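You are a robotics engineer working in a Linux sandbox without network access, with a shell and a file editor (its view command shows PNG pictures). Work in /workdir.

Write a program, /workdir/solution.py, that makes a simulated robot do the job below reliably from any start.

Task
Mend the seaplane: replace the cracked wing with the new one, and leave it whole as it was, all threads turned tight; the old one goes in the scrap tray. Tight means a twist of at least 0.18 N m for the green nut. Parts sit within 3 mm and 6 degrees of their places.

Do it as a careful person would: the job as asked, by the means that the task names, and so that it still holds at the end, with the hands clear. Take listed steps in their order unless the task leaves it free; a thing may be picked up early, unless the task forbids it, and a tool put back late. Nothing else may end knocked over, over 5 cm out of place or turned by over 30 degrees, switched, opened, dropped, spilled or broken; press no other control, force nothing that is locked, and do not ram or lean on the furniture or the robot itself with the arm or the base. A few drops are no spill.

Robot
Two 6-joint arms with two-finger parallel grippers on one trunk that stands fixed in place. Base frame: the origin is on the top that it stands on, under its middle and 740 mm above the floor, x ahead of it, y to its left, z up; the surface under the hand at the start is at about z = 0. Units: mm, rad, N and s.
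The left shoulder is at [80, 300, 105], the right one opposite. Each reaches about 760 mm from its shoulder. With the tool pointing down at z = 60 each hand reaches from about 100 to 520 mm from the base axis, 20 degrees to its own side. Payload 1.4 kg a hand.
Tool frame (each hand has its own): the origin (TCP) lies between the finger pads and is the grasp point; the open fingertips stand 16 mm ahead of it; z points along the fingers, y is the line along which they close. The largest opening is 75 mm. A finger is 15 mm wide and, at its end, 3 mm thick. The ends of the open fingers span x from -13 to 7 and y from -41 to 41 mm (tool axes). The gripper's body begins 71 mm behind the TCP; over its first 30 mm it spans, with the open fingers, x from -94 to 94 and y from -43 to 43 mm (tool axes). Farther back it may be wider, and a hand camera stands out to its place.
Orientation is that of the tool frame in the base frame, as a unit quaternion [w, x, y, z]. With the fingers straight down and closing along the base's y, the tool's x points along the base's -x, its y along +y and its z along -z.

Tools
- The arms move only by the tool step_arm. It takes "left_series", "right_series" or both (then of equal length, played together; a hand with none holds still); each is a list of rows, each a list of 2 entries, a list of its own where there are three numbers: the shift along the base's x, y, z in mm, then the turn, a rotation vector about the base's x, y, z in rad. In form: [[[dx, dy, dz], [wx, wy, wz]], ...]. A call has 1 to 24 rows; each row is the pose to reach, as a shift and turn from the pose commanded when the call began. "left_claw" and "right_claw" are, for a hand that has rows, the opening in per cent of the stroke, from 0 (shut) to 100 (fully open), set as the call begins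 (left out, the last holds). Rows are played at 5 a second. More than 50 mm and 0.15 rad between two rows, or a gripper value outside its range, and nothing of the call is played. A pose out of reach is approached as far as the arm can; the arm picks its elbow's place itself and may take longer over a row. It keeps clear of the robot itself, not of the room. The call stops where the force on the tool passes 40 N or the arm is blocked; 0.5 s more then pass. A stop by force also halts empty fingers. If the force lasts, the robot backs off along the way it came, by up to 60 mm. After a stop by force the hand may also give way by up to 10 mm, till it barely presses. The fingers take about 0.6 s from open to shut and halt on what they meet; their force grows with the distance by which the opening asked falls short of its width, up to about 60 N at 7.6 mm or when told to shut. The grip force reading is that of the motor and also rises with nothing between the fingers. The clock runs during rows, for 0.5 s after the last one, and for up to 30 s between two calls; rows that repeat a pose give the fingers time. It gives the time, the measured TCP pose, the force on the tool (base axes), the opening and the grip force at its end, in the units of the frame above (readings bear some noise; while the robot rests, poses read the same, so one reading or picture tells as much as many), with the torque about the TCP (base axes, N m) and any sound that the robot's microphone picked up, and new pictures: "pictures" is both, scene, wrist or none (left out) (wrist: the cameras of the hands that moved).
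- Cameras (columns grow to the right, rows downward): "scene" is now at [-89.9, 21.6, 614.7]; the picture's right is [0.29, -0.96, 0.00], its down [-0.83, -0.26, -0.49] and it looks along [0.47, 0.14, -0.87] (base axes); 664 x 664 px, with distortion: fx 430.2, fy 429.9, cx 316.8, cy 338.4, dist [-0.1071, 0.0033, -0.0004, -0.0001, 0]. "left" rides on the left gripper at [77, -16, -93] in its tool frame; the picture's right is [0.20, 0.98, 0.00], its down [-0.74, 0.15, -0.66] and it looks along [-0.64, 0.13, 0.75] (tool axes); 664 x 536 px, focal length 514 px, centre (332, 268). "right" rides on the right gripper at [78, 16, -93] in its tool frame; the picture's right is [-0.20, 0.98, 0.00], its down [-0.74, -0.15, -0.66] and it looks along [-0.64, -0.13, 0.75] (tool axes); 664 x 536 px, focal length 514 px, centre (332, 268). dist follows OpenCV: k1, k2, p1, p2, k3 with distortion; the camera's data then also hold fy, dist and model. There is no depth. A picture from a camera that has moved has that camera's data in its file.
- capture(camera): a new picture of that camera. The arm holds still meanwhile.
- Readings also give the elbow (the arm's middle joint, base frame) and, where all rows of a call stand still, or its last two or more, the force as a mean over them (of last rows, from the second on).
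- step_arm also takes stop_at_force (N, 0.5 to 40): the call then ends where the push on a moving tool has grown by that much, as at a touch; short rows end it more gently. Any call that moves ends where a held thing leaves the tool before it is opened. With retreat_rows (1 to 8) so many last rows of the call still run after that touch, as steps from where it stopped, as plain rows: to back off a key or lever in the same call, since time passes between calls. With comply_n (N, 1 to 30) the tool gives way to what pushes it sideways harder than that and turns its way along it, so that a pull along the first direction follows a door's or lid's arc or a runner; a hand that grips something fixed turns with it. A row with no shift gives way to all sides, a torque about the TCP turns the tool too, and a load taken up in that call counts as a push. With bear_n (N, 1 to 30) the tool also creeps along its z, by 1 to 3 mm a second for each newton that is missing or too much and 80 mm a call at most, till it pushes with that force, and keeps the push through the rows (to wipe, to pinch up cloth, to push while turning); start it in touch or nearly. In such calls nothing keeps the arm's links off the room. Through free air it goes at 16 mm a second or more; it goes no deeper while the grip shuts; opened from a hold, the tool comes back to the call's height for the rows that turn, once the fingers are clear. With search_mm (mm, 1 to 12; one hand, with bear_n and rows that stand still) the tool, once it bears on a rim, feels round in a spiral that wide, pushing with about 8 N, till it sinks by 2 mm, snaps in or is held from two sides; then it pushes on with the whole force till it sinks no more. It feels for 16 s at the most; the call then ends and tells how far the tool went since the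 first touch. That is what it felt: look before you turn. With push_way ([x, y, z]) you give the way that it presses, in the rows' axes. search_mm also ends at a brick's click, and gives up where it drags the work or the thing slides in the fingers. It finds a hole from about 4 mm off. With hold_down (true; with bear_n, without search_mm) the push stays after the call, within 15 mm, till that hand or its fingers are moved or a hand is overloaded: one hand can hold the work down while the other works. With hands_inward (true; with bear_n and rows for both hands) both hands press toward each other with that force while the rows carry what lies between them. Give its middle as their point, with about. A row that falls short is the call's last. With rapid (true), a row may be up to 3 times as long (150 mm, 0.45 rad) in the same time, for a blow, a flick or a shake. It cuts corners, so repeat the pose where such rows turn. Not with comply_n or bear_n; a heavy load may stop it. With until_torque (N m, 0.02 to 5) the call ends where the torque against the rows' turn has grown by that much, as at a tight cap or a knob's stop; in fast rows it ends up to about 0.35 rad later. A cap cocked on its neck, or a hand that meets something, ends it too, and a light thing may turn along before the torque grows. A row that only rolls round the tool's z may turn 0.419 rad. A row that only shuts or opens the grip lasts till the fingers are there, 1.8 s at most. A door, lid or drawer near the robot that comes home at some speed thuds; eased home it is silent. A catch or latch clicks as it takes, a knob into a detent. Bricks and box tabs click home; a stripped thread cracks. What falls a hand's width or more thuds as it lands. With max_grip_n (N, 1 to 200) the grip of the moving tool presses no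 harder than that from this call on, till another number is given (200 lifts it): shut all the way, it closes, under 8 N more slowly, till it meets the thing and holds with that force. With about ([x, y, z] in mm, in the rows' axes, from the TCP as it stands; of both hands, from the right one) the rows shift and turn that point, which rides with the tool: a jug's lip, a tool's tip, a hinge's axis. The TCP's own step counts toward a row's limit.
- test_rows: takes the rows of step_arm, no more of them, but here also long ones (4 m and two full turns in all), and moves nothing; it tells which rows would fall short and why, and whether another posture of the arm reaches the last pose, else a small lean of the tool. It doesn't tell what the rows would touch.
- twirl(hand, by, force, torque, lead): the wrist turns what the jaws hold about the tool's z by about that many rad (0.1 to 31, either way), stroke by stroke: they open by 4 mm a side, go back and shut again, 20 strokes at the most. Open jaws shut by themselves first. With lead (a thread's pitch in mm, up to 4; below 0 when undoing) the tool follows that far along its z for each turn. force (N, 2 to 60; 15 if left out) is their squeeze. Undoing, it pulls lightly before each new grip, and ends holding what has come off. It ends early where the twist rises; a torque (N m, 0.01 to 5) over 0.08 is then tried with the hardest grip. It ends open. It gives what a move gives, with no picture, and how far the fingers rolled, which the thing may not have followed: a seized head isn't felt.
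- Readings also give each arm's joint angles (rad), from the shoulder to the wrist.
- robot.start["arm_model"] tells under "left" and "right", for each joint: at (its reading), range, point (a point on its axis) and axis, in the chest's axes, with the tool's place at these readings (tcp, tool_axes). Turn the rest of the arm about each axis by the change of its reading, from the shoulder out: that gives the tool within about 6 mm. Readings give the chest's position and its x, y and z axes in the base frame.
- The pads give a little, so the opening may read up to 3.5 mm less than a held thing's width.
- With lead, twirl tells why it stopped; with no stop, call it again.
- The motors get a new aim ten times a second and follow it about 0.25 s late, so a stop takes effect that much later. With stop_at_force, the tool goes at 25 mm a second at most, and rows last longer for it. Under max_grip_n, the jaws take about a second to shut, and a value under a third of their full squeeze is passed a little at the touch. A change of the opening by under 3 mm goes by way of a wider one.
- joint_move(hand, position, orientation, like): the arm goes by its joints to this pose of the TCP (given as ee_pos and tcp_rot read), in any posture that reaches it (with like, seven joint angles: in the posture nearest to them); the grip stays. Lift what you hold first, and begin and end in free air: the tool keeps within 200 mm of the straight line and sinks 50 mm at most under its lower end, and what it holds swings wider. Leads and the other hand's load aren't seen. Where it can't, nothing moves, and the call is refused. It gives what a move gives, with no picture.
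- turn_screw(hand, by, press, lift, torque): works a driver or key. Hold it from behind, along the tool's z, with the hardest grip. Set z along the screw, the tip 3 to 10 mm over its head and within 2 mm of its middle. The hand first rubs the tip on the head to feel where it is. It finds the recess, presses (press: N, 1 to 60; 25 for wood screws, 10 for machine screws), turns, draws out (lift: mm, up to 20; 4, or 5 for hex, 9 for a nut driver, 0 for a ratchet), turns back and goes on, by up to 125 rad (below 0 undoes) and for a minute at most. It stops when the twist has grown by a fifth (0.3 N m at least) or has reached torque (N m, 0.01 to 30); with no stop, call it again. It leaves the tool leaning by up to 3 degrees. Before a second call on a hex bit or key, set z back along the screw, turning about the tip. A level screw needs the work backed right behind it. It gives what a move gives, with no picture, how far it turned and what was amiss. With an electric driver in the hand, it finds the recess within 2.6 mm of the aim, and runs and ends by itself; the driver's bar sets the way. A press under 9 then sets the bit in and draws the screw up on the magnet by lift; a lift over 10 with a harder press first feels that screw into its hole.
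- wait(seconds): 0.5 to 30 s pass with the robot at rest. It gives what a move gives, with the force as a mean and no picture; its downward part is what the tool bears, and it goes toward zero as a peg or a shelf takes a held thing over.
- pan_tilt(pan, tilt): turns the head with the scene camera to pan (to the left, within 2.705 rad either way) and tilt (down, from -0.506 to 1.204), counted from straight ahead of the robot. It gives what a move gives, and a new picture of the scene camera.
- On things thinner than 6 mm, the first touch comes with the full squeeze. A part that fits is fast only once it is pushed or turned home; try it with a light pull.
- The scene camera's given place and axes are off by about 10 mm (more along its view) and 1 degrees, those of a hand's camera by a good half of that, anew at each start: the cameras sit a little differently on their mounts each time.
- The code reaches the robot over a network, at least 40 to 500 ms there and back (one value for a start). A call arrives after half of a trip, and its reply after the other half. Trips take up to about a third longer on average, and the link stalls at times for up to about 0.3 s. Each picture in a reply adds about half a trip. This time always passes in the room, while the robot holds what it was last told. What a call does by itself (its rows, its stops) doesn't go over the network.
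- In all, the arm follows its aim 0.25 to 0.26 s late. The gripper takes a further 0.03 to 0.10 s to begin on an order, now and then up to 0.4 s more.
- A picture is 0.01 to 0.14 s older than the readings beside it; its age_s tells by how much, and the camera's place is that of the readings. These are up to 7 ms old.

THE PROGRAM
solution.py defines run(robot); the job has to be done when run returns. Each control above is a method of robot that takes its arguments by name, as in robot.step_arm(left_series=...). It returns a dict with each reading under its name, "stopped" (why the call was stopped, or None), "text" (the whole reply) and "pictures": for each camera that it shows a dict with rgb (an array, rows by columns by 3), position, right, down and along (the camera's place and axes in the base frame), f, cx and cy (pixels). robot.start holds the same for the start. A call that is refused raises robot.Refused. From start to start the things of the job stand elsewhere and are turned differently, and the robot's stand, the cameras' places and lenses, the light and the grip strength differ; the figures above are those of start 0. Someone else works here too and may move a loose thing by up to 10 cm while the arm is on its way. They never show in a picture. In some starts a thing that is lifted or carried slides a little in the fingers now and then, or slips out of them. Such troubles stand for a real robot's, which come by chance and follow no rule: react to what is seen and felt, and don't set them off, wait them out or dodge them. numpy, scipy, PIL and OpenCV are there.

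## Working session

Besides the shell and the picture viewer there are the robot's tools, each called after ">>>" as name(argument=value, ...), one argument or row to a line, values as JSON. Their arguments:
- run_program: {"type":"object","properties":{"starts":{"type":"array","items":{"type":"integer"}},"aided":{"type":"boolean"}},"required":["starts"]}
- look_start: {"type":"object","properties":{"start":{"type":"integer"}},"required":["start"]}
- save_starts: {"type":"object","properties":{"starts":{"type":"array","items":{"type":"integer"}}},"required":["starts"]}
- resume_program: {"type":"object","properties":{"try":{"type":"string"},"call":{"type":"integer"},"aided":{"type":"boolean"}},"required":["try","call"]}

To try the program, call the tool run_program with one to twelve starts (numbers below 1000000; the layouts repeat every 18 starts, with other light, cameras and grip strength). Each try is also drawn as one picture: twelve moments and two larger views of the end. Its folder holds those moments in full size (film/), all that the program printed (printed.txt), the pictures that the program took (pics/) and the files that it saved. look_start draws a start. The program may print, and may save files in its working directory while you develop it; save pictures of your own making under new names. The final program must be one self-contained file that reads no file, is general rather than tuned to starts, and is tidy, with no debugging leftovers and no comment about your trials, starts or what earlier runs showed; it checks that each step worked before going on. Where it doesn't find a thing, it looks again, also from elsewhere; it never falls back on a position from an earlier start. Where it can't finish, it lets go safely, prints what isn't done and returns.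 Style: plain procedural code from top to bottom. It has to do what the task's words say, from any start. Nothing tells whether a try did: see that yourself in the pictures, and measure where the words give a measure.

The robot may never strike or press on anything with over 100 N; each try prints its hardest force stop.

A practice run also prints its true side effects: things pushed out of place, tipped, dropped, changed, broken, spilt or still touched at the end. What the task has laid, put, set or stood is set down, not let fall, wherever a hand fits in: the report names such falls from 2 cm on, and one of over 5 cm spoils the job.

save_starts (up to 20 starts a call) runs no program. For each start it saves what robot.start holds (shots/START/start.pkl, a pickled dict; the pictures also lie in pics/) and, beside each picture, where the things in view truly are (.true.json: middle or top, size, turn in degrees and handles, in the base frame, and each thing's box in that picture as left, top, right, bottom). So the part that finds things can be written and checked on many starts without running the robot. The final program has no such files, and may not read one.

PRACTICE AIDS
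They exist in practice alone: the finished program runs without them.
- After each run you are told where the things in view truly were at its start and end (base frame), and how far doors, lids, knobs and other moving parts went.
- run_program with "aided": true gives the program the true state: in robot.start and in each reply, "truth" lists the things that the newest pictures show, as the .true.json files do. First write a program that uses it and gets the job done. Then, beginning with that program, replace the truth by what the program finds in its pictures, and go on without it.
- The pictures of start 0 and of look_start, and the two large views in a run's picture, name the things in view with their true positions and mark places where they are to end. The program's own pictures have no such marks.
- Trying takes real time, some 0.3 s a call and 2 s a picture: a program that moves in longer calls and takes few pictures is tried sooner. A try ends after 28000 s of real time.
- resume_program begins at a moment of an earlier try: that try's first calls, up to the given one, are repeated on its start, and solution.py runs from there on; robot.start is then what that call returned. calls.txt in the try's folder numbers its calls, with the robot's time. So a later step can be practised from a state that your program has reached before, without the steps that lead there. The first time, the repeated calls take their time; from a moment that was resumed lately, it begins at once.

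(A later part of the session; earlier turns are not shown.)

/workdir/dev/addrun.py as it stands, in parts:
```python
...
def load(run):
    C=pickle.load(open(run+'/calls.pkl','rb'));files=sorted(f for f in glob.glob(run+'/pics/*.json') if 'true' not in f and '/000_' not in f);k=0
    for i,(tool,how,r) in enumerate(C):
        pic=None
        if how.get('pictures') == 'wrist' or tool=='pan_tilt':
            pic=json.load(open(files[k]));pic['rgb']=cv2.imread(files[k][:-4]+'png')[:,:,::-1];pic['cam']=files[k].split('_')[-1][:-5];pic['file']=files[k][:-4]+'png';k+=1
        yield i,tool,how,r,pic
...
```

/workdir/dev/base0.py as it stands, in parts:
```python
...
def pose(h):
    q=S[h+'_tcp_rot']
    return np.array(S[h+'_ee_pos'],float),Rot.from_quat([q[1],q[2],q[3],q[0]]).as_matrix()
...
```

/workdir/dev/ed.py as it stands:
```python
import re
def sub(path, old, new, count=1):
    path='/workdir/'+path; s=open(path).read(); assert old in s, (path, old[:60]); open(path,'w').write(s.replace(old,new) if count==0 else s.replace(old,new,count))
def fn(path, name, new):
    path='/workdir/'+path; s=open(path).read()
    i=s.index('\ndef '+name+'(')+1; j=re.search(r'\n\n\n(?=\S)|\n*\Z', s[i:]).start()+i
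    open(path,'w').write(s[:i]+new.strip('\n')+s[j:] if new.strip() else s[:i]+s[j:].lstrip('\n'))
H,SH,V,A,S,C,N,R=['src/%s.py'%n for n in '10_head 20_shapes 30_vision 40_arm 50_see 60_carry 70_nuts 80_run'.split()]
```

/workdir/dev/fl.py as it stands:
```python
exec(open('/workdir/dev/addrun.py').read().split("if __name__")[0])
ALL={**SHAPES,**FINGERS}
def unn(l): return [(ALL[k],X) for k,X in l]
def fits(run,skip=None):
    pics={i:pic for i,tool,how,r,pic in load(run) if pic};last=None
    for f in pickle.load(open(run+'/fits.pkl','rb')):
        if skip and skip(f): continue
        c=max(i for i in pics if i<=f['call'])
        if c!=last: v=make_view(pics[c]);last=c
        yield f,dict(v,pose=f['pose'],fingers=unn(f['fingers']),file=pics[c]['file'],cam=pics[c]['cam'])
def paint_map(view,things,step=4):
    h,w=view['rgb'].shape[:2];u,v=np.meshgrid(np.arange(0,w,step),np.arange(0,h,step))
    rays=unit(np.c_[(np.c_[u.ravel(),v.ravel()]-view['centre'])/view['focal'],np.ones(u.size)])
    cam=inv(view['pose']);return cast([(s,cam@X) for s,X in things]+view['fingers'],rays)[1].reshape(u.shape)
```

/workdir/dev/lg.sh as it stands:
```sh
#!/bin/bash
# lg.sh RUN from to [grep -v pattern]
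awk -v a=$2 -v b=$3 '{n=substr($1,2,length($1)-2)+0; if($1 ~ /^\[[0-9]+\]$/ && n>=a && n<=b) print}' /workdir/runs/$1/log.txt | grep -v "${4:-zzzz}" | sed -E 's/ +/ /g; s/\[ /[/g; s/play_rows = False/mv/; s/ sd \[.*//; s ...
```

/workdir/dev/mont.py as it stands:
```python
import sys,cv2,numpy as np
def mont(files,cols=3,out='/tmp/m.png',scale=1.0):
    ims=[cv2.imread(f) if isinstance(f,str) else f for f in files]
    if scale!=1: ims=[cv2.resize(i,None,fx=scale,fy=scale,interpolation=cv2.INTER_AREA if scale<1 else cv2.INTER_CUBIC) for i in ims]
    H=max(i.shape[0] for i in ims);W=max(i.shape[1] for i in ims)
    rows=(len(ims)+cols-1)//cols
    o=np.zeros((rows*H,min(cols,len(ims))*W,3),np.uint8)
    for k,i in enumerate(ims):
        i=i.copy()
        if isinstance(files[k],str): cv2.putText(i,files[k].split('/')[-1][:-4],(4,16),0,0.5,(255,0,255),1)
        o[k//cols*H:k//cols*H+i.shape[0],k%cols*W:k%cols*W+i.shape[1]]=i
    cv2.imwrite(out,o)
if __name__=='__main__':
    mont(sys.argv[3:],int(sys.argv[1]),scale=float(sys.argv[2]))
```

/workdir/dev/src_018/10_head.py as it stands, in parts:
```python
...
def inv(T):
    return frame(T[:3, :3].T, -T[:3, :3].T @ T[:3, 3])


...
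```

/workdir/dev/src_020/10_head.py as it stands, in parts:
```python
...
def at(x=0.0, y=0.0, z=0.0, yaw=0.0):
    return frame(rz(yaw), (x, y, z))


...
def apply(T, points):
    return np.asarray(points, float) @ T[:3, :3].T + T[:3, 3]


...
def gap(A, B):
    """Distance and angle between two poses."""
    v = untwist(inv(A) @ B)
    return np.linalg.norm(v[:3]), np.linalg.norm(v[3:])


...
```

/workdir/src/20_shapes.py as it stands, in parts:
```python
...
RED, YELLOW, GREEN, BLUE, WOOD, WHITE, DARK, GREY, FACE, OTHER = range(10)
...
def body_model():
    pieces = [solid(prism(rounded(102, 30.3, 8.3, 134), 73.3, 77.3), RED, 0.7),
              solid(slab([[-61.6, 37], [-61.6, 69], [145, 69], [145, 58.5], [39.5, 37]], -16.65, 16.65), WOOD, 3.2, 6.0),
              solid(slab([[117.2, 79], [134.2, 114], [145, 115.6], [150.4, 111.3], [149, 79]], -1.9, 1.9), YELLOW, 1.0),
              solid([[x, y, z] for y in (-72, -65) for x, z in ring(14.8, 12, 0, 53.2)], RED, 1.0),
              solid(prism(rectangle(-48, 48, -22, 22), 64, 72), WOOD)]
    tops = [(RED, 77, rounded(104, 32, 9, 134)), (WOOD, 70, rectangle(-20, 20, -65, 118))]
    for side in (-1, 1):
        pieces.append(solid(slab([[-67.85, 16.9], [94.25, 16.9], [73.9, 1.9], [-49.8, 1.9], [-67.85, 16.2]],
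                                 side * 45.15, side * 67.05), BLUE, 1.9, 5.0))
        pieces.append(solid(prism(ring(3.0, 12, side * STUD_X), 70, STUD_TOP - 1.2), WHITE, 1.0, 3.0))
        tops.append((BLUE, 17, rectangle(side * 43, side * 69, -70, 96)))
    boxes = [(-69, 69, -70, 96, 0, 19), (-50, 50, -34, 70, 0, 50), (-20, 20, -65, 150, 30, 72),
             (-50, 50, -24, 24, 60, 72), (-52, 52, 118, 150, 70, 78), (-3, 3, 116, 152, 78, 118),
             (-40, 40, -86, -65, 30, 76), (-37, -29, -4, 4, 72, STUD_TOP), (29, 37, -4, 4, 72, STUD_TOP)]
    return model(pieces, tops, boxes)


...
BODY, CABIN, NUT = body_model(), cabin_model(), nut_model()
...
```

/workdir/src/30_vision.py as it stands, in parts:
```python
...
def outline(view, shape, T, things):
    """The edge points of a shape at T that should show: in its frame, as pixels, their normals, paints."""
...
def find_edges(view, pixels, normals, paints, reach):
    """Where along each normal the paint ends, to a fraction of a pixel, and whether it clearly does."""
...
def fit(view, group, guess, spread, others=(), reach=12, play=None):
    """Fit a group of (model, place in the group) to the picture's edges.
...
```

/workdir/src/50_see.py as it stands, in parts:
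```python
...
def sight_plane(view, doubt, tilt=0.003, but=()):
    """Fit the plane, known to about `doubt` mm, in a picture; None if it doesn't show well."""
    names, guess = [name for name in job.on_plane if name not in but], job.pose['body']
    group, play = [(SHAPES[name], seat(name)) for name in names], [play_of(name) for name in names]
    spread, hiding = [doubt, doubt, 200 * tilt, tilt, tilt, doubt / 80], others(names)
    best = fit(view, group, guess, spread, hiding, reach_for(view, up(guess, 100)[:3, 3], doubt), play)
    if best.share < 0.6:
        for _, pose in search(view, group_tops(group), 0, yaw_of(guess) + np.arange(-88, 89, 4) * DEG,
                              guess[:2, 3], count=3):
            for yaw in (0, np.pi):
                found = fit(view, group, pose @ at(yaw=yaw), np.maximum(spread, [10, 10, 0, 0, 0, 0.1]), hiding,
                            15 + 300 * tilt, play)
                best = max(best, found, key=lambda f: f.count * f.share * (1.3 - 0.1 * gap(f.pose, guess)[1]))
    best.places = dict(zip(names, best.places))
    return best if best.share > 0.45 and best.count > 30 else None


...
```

View /tmp/m.png

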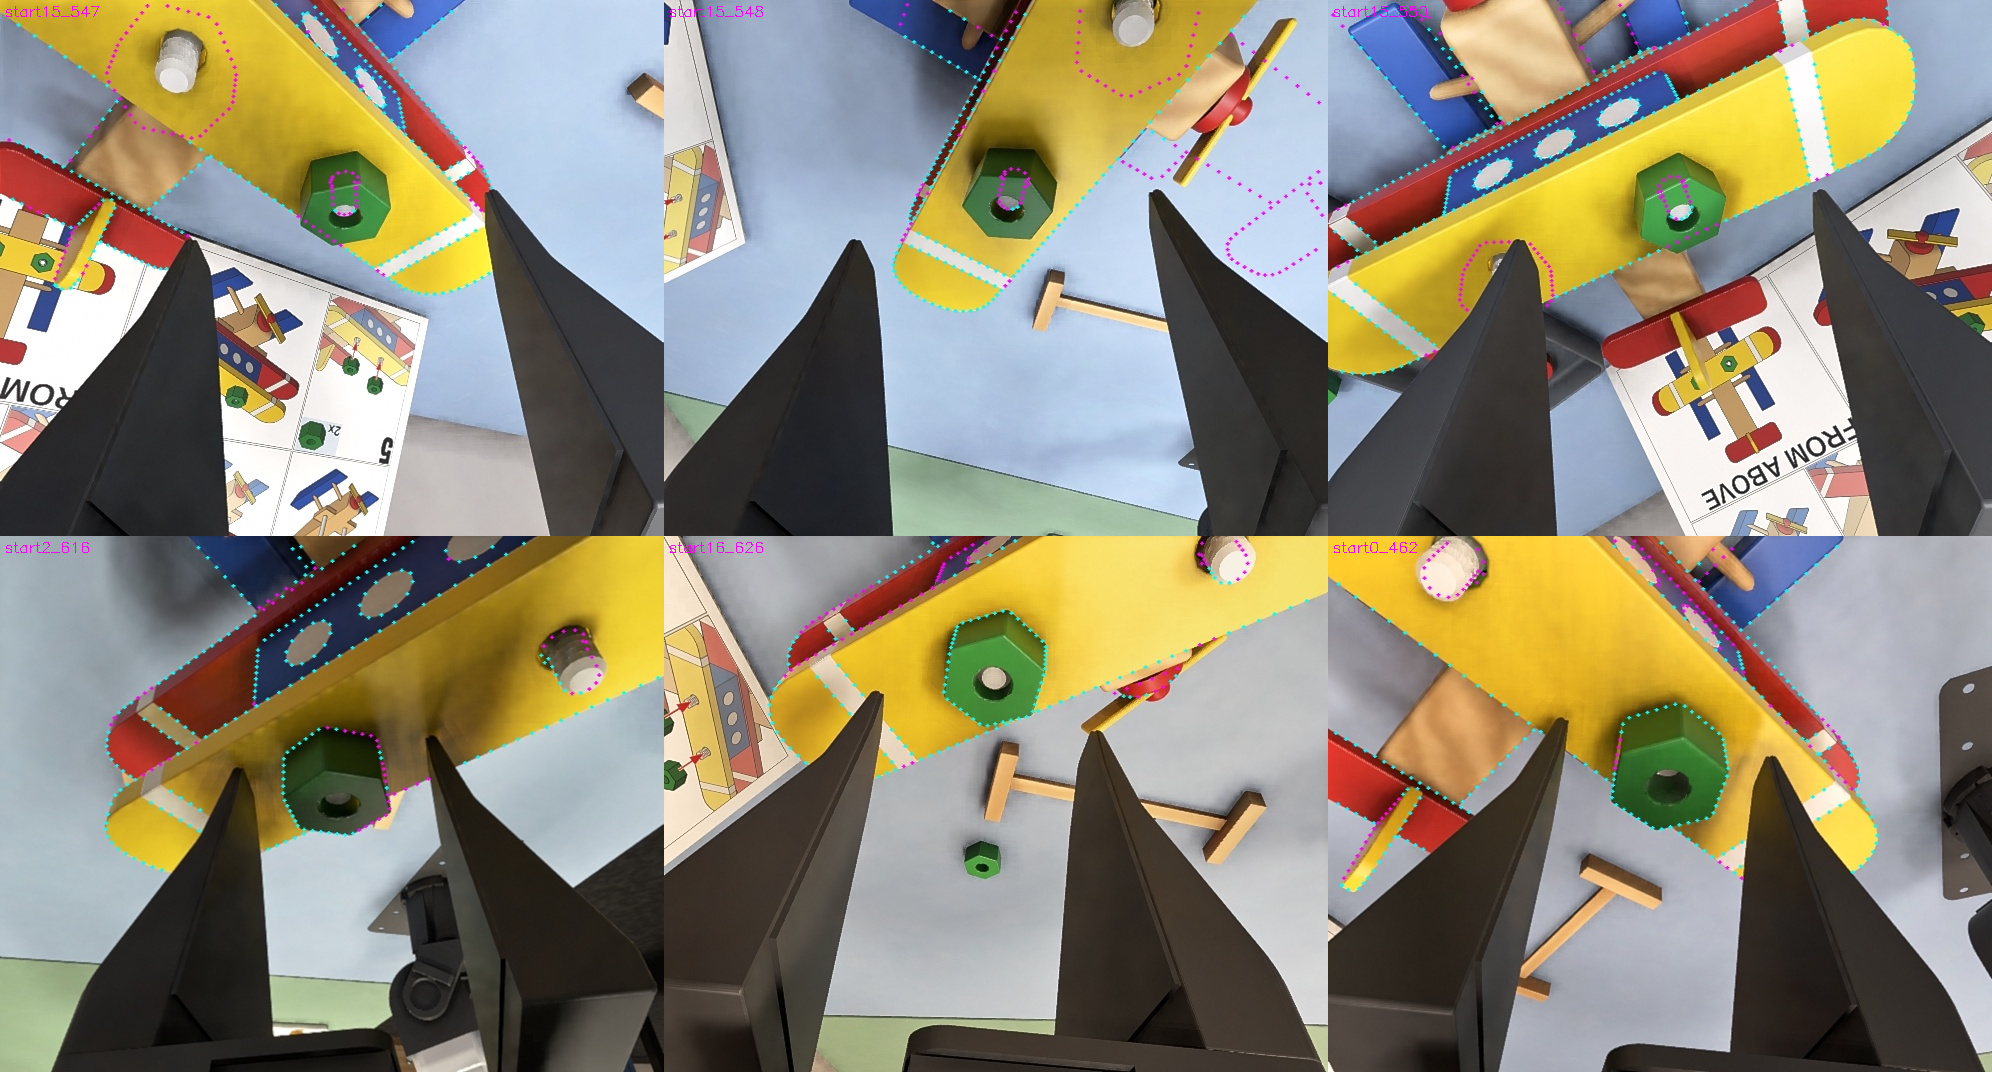

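```bash
cd /workdir && cat > /tmp/e2.py <<'E'
exec(open('/workdir/dev/ed.py').read())
sub(S,"""            for yaw in (0, np.pi):
                found = fit(view, group, pose @ at(yaw=yaw), np.maximum(spread, [10, 10, 0, 0, 0, 0.1]), hiding,
                            15 + 300 * tilt, play)
                best = max(best, found, key=lambda f: f.count * f.share * (1.3 - 0.1 * gap(f.pose, guess)[1]))
""","""            found = fit(view, group, pose, np.maximum(spread, [10, 10, 0, 0, 0, 0.1]), hiding, 15 + 300 * tilt, play)
            best = max(best, found, key=lambda f: f.count * f.share * (1.3 - 0.1 * gap(f.pose, guess)[1]))
""")
E
python3 /tmp/e2.py
cat > dev/t_stud.py <<'E'
exec(open('/workdir/dev/bench.py').read().split("if __name__")[0])
data=[]
for run in sys.argv[1:]:
    c7,c10=[pickle.load(open(run+f'/job{k}.pkl','rb'))[1] for k in (7,10)];last=None
    for f,v in fits(run,lambda f:f['call']<c7 or f['group'][0][0]!='body' or f['share']<0.6 or (f['call']>c10 and f['call']%3)):
        if v['cam']=='scene' or f['call']==last: continue
        last=f['call'];cam=inv(v['pose']);grp=unn(f['group']);play=[[0]*6]+[[.7,.6,0,0,0,.018]]*(len(grp)-1)
        g=fit(v,grp,f['result'],[1,1,.6,.003,.003,.02],unn(f['others']),8,play)
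        things=[(s,cam@g.pose@X) for (s,_),X in zip(grp,g.places)]+[(s,cam@X) for s,X in unn(f['others'])]+v['fingers']
        pts,px,n,paints=outline(v,BODY,cam@g.pose,things);k=paints==WHITE
        if k.sum()<4: continue
        q,ok=find_edges(v,px[k],n[k],paints[k],8);d=((q-px[k])*n[k]).sum(1)*np.linalg.norm(apply(cam@g.pose,pts[k]),axis=1)/514
        data+= [(len(grp),p[2],x,o) for p,x,o in zip(pts[k],d,ok)]
a=np.array(data)
for lo,hi in ((70,100),(100,127),(127,132),(132,137),(137,138.7),(138.7,139.3),(139.3,141)):
    k=(a[:,1]>=lo)&(a[:,1]<hi);o=k&(a[:,3]>0)
    if o.any(): print(lo,hi,k.sum(),'found %.2f'%(o.sum()/k.sum()),np.percentile(a[o,2],[10,25,50,75,90]))
E
time python3 dev/t_stud.py runs/020_start{0,2,3,12,16,17}
```

```text
70 100 176 found 0.78 [-0.01  0.04  0.27  2.05  2.26]
100 127 383 found 0.80 [0.01 0.07 0.33 1.93 2.15]
127 132 241 found 0.74 [-0.04  0.2   0.88  1.77  2.05]
132 137 118 found 0.81 [-0.06  0.09  0.7   1.77  2.09]
137 138.7 117 found 0.76 [-0.05  0.25  0.76  1.76  2.05]
138.7 139.3 217 found 0.94 [-0.04  0.14  0.58  1.04  1.71]
139.3 141 128 found 0.88 [-0.07  0.1   0.38  0.69  1.01]
real	0m14.979s
user	0m14.796s
sys	0m0.376s
```

```bash
cd /workdir && sed -i 's/ring(3.0, 12, side \* STUD_X), 70, STUD_TOP - 1.2), WHITE, 1.0, 3.0/ring(3.6, 12, side * STUD_X), 70, STUD_TOP - 1.6), WHITE, 1.5, 3.0/' src/20_shapes.py && python3 dev/t_stud.py runs/020_start{0,2,3,12,16,17}; OMP_NUM_THREADS=1 python3 dev/t_nut.py runs/020_start{0,2,3,15,16,17}
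```

```text
70 100 167 found 0.86 [-0.11 -0.04  0.01  0.05  0.09]
100 127 371 found 0.94 [-0.18 -0.05  0.    0.05  0.09]
127 132 238 found 0.85 [-0.33 -0.19 -0.08 -0.01  0.03]
132 137 226 found 0.90 [-0.32 -0.2  -0.09 -0.02  0.04]
137 138.7 61 found 0.97 [-0.04  0.03  0.05  0.09  0.11]
138.7 139.3 205 found 0.98 [-0.55 -0.33 -0.16 -0.04  0.02]
139.3 141 89 found 0.90 [-0.19 -0.05  0.05  0.18  0.31]
start0 first nut 21 none 0 plane [0.69 0.76] old [0.66 0.71] nut [0.81 0.83 0.9 ] xy [0.11 0.13] z res sd 0.17 max 0.49 bias vs int -0.08 last 135.91
start0 second nut 18 none 0 plane [0.64 0.7 ] old [0.54 0.62] nut [0.9  0.93 0.96] xy [0.05 0.07] z res sd 0.07 max 0.12 bias vs int 0.08 last 136.04
start2 first nut 42 none 0 plane [0.61 0.82] old [0.48 0.61] nut [0.6  0.65 0.85] xy [0.09 0.1 ] z res sd 0.12 max 0.30 bias vs int 0.01 last 135.96
start3 first nut 27 none 0 plane [0.77 0.85] old [0.63 0.72] nut [0.9  0.97 1.  ] xy [0.05 0.09] z res sd 0.15 max 0.28 bias vs int 0.13 last 138.15
start15 first nut 19 none 0 plane [0.58 0.93] old [0.53 0.92] nut [0.   0.64 0.84] xy [0.07 0.12] z res sd 0.15 max 0.41 bias vs int 0.33 last 136.59
start15 second nut 1 none 0 plane [0.8 0.8] old [0.49 0.49] nut [0. 0. 0.] xy [0. 0.] z res sd 0.00 max 0.00 bias vs int 1.33 last 137.33
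start16 first nut 31 none 0 plane [0.57 0.88] old [0.45 0.75] nut [0.92 0.96 1.  ] xy [0.13 0.15] z res sd 0.15 max 0.40 bias vs int 0.11 last 136.05
start17 first nut 18 none 0 plane [0.83 0.94] old [0.57 0.73] nut [0.79 0.82 0.94] xy [0.06 0.09] z res sd 0.14 max 0.37 bias vs int -0.25 last 135.85
start17 second nut 15 none 0 plane [0.67 0.75] old [0.48 0.53] nut [0.77 0.78 0.83] xy [0.03 0.06] z res sd 0.15 max 0.48 bias vs int -0.35 last 135.70
```

```bash
cd /workdir && W=150 dev/lg.sh 020_start17 483 540 "fit#\|twist_on\|TRUTH" | cut -c1-130 | awk 'NR<12 || NR>24'; grep -E "^\[(5[01][0-9]|540)\].*TRUTH" runs/020_start17/log.txt | cut -c1-120
```

```text
[483] mv n17 l [231.5 73.8 181.7 -144.5 5. ] F[-0.4 -0.8 1.1] Mz -0.03 w52.0 err[1.3 1. -0.1 0.2] spare 3
[483] sight_on_studs = True AT [-33. 0. 136.7 11.1 0. ] z 136.73 drift [-11.6 -0.2 0. -2.6 0. ]
[484] mv n6 l [231.2 74. 146.5 -144.8 4.2] F[2.8 -2.3 2.3] Mz 0.04 w52.0 err[0.1 1.1 -2.1 0.3] spare 8
[484] tighten left first nut 0.07
[485] mv n3 l [230.9 72.2 148.9 -148.4 3.9] F[0. -0.4 -0.5] Mz 0.01 w52.0 err[-0. -0.8 0.3 0.3] spare 8
[485] sight_on_studs = True AT [-33. 0. 137. 13.3 0. ] z 136.97 drift [-10.5 -0.2 0. -2.4 0. ]
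[486] mv n1 l [228.9 73. 148.5 -145.7 4. ] F[-0.4 1.1 -1.5] Mz -0.03 w52.0 err[-1.3 0.9 -0.4 0.2] spare 8
[487] mv n1 l [232.7 71.2 151.2 -145.5 3.9] F[-1.9 1.9 -1.2] Mz 0.00 w52.0 err[2.4 -1. 2.4 0.6] spare 8
[488] mv n1 l [229.5 73.2 147.5 -145.7 3.8] F[-0.5 1. -0.2] Mz 0.02 w52.0 err[-0.7 1.1 -1.3 0.4] spare 8
[489] mv n3 l [229.4 72.6 147.2 -145.4 4. ] F[0.6 -0.3 1.1] Mz -0.04 w26.1 err[-0.1 -0.7 -0.2 0.5] spare 8
[489] close_on = True l [229.4 72.6 147.2 -145.4 4. ] F[0.6 -0.3 1.1] Mz -0.04 w26.1
[503] mv n2 l [229.3 75.4 146.3 84.7 5.1] F[-0.4 -1.1 3.7] Mz 0.05 w26.1 err[-2. 1.1 10.1 1.1] spare 13
[504] mv n2 l [229.4 75.3 146.4 74.9 4.9] F[2.3 1.3 4.7] Mz 0.03 w26.1 err[-2.2 1. 10.1 1. ] spare 13
[505] mv n2 l [230.1 75.3 146.1 64.8 4.7] F[1.6 -2.1 8.6] Mz 0.01 w26.1 err[-1.8 1.2 9.8 0.8] spare 12
[506] mv n2 l [230.3 75.4 146. 54.5 4.7] F[1.2 -1.7 8.7] Mz 0.08 w26.1 err[-1.8 1.3 9.7 0.9] spare 12
[507] mv n2 l [230.7 74.9 146. 44.9 4.3] F[2.3 -1.5 7.2] Mz 0.01 w26.1 err[-1.6 1.1 9.8 0.7] spare 11
[508] mv n2 l [230.8 74.3 145.9 34.6 4.1] F[1.5 -1.4 4.7] Mz 0.06 w26.1 err[-1.6 0.6 9.7 0.7] spare 10
[509] mv n2 l [231.2 74.7 145.9 24.4 3.8] F[1.2 -3.1 5.7] Mz 0.08 w26.1 err[-1.4 1.3 9.7 1. ] spare 10
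[510] mv n2 l [232. 74.3 145.8 14.5 3.5] F[1.5 -0.9 5.6] Mz 0.06 w26.1 err[-0.7 1.1 9.5 0.8] spare 9
[511] mv n3 l [231.1 74.9 146.2 14.7 3.6] F[1.3 1.8 0. ] Mz 0.04 w26.1 err[-0.9 0.5 0.4 0.3] spare 8
[512] mv n3 l [230.9 74.1 146.7 14.5 3.3] F[1.2 -0.1 0. ] Mz 0.01 w52.0 err[-1.1 -0.3 1. 0.2] spare 8
[514] mv n15 l [229.7 73.7 147.6 -165.5 3.9] F[0. 0. 0.2] Mz -0.01 w52.0 err[-0.4 1.2 -0.3 0.2] spare 9
[514] sight_on_studs = True AT [-33. 0. 136.1 174.1 0. ] z 136.08 drift [-11.4 -1.3 0. -2.6 0. ]
[515] mv n3 l [229.6 74.1 148. -165.5 4. ] F[1.2 -0.5 -0.8] Mz -0.01 w26.0 err[-0.1 0.4 0.4 0.2] spare 9
[515] close_on = True l [229.6 74.1 148. -165.5 4. ] F[1.2 -0.5 -0.8] Mz -0.01 w26.0
[516] mv n4 l [228.6 74.4 147.6 -165.4 4.3] F[3.7 -1.5 10.1] Mz 0.01 w26.0 err[-1.1 0.7 10.7 0.6] spare 12
[517] mv n2 l [227.8 74.9 147.7 -175.3 4.8] F[0.5 -1.4 5.4] Mz 0.03 w26.0 err[-1.8 0.9 10.7 1.2] spare 12
[518] mv n2 l [228.3 74.2 147.3 174.8 4.7] F[0.3 0.2 6.4] Mz 0.03 w26.0 err[-1.3 0. 10.3 1. ] spare 13
[519] mv n2 l [227.8 74.5 147.4 164.6 4.9] F[1.2 -1.5 8. ] Mz 0.05 w26.0 err[-1.8 0.1 10.5 1.1] spare 13
[520] mv n2 l [228.3 74.6 147.3 154.8 5.1] F[-0.2 -0.5 6.5] Mz 0.05 w26.0 err[-1.4 -0.1 10.3 1.2] spare 13
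[521] mv n2 l [228.5 74.8 147.4 144.5 5.2] F[-0.2 -0.4 3.5] Mz 0.06 w26.0 err[-1.4 -0.1 10.5 1.2] spare 13
[522] mv n2 l [228.7 74.7 147.2 134.7 5.3] F[4.5 -1.5 8.7] Mz 0.05 w26.0 err[-1.3 -0.3 10.2 1.3] spare 14
[523] mv n2 l [228.6 74.6 147.1 124.6 5.2] F[2.1 -1.3 7.6] Mz 0.08 w26.0 err[-1.6 -0.5 10.1 1.3] spare 14
[524] mv n2 l [228.3 74.9 147. 114.7 5.3] F[2.8 -0.5 5.7] Mz 0.03 w26.2 err[-2. -0.3 10.1 1.3] spare 14
[525] mv n2 l [228.3 75.1 147. 104.8 5.5] F[1.4 -2.7 8.1] Mz 0.04 w26.2 err[-2.2 -0.2 10. 1.6] spare 13
[526] mv n2 l [228.1 75.5 147. 94.7 5.5] F[2.4 -1. 9.2] Mz 0.03 w26.2 err[-2.7 0.1 10. 1.5] spare 13
[527] mv n2 l [228.4 75.3 147.2 84.8 5.3] F[1.6 -0.3 8.3] Mz 0.05 w26.1 err[-2.6 -0.1 10.2 1.3] spare 13
[528] mv n2 l [228.9 75.8 147.1 75.1 5.4] F[-0.4 0.6 4.8] Mz 0.07 w26.1 err[-2.3 0.5 10.1 1.5] spare 13
[529] mv n2 l [228.1 75.9 147.2 65.5 5.1] F[2. 0.2 5.8] Mz 0.19 w26.1 err[-3.3 0.6 10.2 1.5] spare 12
[530] mv n2 l [224.4 75.3 146.7 55. 5.3] F[-0.8 -3.3 6.9] Mz 0.15 w26.1 err[-7.2 0.1 9.7 1.4] spare 12
[531] mv n2 l [221.5 76.1 146.9 46. 5.9] F[-2.7 -2.3 7.1] Mz 0.27 w26.1 err[-10.3 1.1 9.9 2.5] spare 11
[532] mv n1 l [221.3 78.1 146.4 41.6 5.2] F[-1.9 0. 7. ] Mz -0.07 w26.1 err[-10.5 3.2 9.4 1.3] spare 11
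[533] mv n2 l [221.9 78.5 146.1 33.5 5.2] F[-1.4 0.5 8.2] Mz 0.25 w26.0 err[-10. 3.8 9.2 2.3] spare 10
[534] mv n1 l [222.7 78.2 146.3 30.6 5.2] F[-1.5 -1.1 7.1] Mz 0.33 w26.0 err[-9.3 3.5 9.4 2.4] spare 10
[535] mv n1 l [222.5 79.3 146.3 26.9 5.1] F[-1.1 0.8 5.3] Mz 0.10 w26.0 err[-9.5 4.7 9.3 1.8] spare 10
[536] mv n2 l [223.9 79.6 146.4 17.5 5.1] F[-2.5 -1.6 8.2] Mz 0.37 w26.0 err[-8.2 5.2 9.5 2.2] spare 9
[537] mv n4 l [222.6 79.9 146.6 17.5 5.3] F[-2.2 2.7 0.3] Mz -0.03 w26.0 err[-1.3 0.2 0.2 0.2] spare 6
[538] mv n3 l [223. 79.4 146.8 17.5 5.2] F[0.6 0.7 -0.3] Mz 0.00 w52.1 err[-0.9 -0.3 0.4 0.2] spare 6
[540] mv n15 l [229.6 73.6 147.1 -164.2 4.1] F[0.9 -0.7 -0.5] Mz 0.01 w52.1 err[-0.2 -0.2 -0.7 0.2] spare 9
[540] sight_on_studs = False AT [-33. 0. 136. -4.9 0. ] z 136.00 drift [-11.4 -1.3 0. -2.6 0. ]
[540] tighten RAISED Lost('first nut')
[540] recover first nut
[514]   TRUTH {'seaplane b': [(246, 29, 70, -128, 0)], 'new wing': [(220, 49, 77, 52, 0)], 'cabin bloc': [(221, 49, 100,
[540]   TRUTH {'seaplane b': [(211, 39, 70, -164, 0)], 'new wing': [(202, 71, 77, 16, 0)], 'cabin bloc': [(202, 71, 100,
```

```bash
cd /workdir && grep -n "=====" runs/020_start1/log.txt | tail -2; W=190 dev/lg.sh 020_start1 395 520 "fit#\|TRUTH" | grep -v " mv " | head -80
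```

```text
699:[376] ===== 9 put_on yellow wing sim 810.4 real 766
747:[397] ===== 10 screw_on first nut sim 847.6 real 794
[397] sight_on_studs = True AT [-0.4 0.1 123. 0.4 0. ] z 123.00 drift [2.3 -0.2 0. 4.9 0. ]
[397] ===== 10 screw_on first nut sim 847.6 real 794
[397] start_thread first nut
[397] choose_turner = (left,0.07) 
[397] take_for first nut . ((0,left,[-0. -1.1 11.8 -90. 4. ]),(0,left,[1. -0.6 11.8 -30. 4. ]),(0,left,[1. 0.6 11.8 30. 4. ]),(0,left,[0. 1.1 11.8 90. 4. ]),(0,left,[-1. 0.6 11.8 150. 4. ]),
[397] take first nut . ((0,left,[-0. -1.1 11.8 -90. 4. ]),(0,left,[1. -0.6 11.8 -30. 4. ]),(0,left,[1. 0.6 11.8 30. 4. ]),(0,left,[0. 1.1 11.8 90. 4. ]),(0,left,[-1. 0.6 11.8 150. 4. ]),(0,l
[397] choose_grip = (left,[-1. 0.6 11.8 150. 4. ]) 
[400] sight_part = True 
[400] look_at = 68.27 
[400] choose_grip = None 
[400] take first nut . 
[400] choose_grip = (left,[-5.5 -18.8 0. 163.6 90. ]) 
[401] sight_part = True 
[401] look_at = 11.94 
[402] !! step_arm stopped in row 18 (left hand): the arm was blocked (forearm on something outside); the commanded pose is now the measured one | left hand out of reach, approached as far as
[402] play_rows = True n19 l [308.6 298.5 54.8 162.4 77.1] F[0.5 0.1 0. ] Mz 0.01 w51.5 err[1.5 -0.1 28.1 13.1] spare -16
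[402] sight_part = True 
[402] look_at = 6.45 
[403] !! step_arm None | stops so far: 1
[403] choose_grip = None 
[403] take_for RAISED Stuck('the first nut is out of reach')
[403] start_thread RAISED Stuck('the first nut is out of reach')
[403] Traceback (most recent call last):
[403] END real 808 cpu 55 sim 867.9
```

```bash
cd /workdir && python3 - <<'E'
import pickle
C=pickle.load(open('runs/020_start1/calls.pkl','rb'));last=None
for i,c in enumerate(C):
    t=[(tuple(int(v) for v in t['centre']),t['yaw'],t['tilt']) for t in c[2].get('truth',[]) if t['name']=='green nut' and t['centre'][2]<100]
    if t and t!=last: print(i+1,t);last=t
E
W=170 dev/lg.sh 020_start1 397 403 "fit#" | cut -c1-200; ls runs/020_start1/f*.jpg | tail -1; grep -E "^\[40[012]\].*fit#" runs/020_start1/log.txt | awk '{print $1,$2,$5}' | tr '\n' ';' | cut -c1-1500
```

```text
137 [((257, 279, 52), -1.0, 1)]
138 [((258, 276, 38), 0.0, 1)]
139 [((258, 276, 25), 0.0, 1)]
140 [((258, 275, 13), 0.0, 1)]
141 [((258, 275, 8), 0.0, 1)]
142 [((258, 275, 8), 0.0, 0)]
254 [((258, 275, 8), 0.0, 0), ((398, -98, 52), -180.0, 1)]
255 [((258, 275, 8), 0.0, 0), ((398, -99, 36), 180.0, 1)]
256 [((258, 275, 8), 0.0, 0), ((398, -99, 25), 180.0, 1)]
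257 [((258, 275, 8), 0.0, 0), ((398, -99, 13), 180.0, 1)]
258 [((258, 275, 8), 0.0, 0), ((399, -99, 8), 180.0, 1)]
259 [((258, 275, 8), 0.0, 0), ((399, -99, 8), 180.0, 0)]
262 [((258, 275, 8), 0.0, 0)]
269 [((258, 275, 8), 0.0, 0), ((399, -99, 8), 180.0, 0)]
400 [((322, 315, 8), 0.0, 0), ((399, -99, 8), 180.0, 0)]
402 [((323, 321, 8), 3.0, 0), ((399, -99, 8), 180.0, 0)]
[397] TRUTH {'yellow win': [(180, -8, 123, -86, 0)]}
[397] mv n1 r [170.7 -11.3 174.2 -85.8 12.3] F[-0.7 -0.3 -0.8] Mz 0.00 w64.7 err[0. 0. 0. 0.] spare 13
[397] sight_on_studs = True AT [-0.4 0.1 123. 0.4 0. ] z 123.00 drift [2.3 -0.2 0. 4.9 0. ]
[397] ===== 10 screw_on first nut sim 847.6 real 794
[397] start_thread first nut
[397] choose_turner = (left,0.07) 
[397] take_for first nut . ((0,left,[-0. -1.1 11.8 -90. 4. ]),(0,left,[1. -0.6 11.8 -30. 4. ]),(0,left,[1. 0.6 11.8 30. 4. ]),(0,left,[0. 1.1 11.8 90. 4. ]),(0,left,[-1. 
[397] take first nut . ((0,left,[-0. -1.1 11.8 -90. 4. ]),(0,left,[1. -0.6 11.8 -30. 4. ]),(0,left,[1. 0.6 11.8 30. 4. ]),(0,left,[0. 1.1 11.8 90. 4. ]),(0,left,[-1. 0.6 
[397] choose_grip = (left,[-1. 0.6 11.8 150. 4. ]) 
[399] mv n26 r [283.8 -458.7 187.6 143.5 23.4] F[1. -0.5 1. ] Mz 0.03 w64.7 err[0.9 -1.3 1.3 0.3] spare 23
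[400] TRUTH {'green nut': [(322, 315, 8, 0, 0), (399, -99, 8, 180, 0)]}
[400] mv n14 l [248. 278.8 72.5 151.1 4.4] F[0.9 0.1 0.7] Mz 0.03 w51.5 err[-0.3 0.1 1.2 0.5] spare 29
[400] sight_part = True 
[400] look_at = 68.27 
[400] choose_grip = None 
[400] take first nut . 
[400] choose_grip = (left,[-5.5 -18.8 0. 163.6 90. ]) 
[401] mv n5 l [306.7 322.2 88.4 167.7 12. ] F[-1.2 -1.2 -1.9] Mz -0.01 w51.5 err[1.3 0.7 1.3 0.2] spare 19
[401] sight_part = True 
[401] look_at = 11.94 
[402] !! step_arm stopped in row 18 (left hand): the arm was blocked (forearm on something outside); the commanded pose is now the measured one | left hand out of reach, 
[402] TRUTH {'green nut': [(323, 321, 8, 3, 0), (399, -99, 8, 180, 0)], 'wing rest': [(232, 192, 7, -86, 0)]}
[402] play_rows = True n19 l [308.6 298.5 54.8 162.4 77.1] F[0.5 0.1 0. ] Mz 0.01 w51.5 err[1.5 -0.1 28.1 13.1] spare -16
[402] sight_part = True 
[402] look_at = 6.45 
[403] !! step_arm None | stops so far: 1
[403] mv n5 l [308.6 298.6 102.9 162.6 74.4] F[1.2 -2.2 -1.2] Mz -0.03 w51.5 err[0.5 -0.2 -2.6 0.2] spare 3
[403] choose_grip = None 
[403] take_for RAISED Stuck('the first nut is out of reach')
[403] start_thread RAISED Stuck('the first nut is out of reach')
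[403] Traceback (most recent call last):
[403] END real 808 cpu 55 sim 867.9
runs/020_start1/f203.jpg
[400] fit#181 0/48=0.00;[400] fit#182 0/48=0.00;[400] fit#183 0/48=0.00;[400] fit#184 19/39=0.49;[400] fit#185 20/35=0.57;[400] fit#186 13/32=0.41;[400] fit#187 21/33=0.64;[400] fit#188 17/33=0.52;[400] fit#189 14/32=0.44;[400] fit#190 14/31=0.45;[400] fit#191 20/32=0.62;[401] fit#192 26/48=0.54;[401] fit#193 26/48=0.54;[401] fit#194 24/48=0.50;[401] fit#195 18/48=0.38;[401] fit#196 26/48=0.54;[401] fit#197 48/48=1.00;[401] fit#198 48/48=1.00;[401] fit#199 16/48=0.33;[401] fit#200 24/48=0.50;[401] fit#201 24/48=0.50;[401] fit#202 33/48=0.69;[402] fit#203 44/44=1.00;
```

```bash
cd /workdir && python3 dev/mont.py 3 1 runs/020_start1/f184.jpg runs/020_start1/f187.jpg runs/020_start1/f203.jpg
```

```text
(no output)
```

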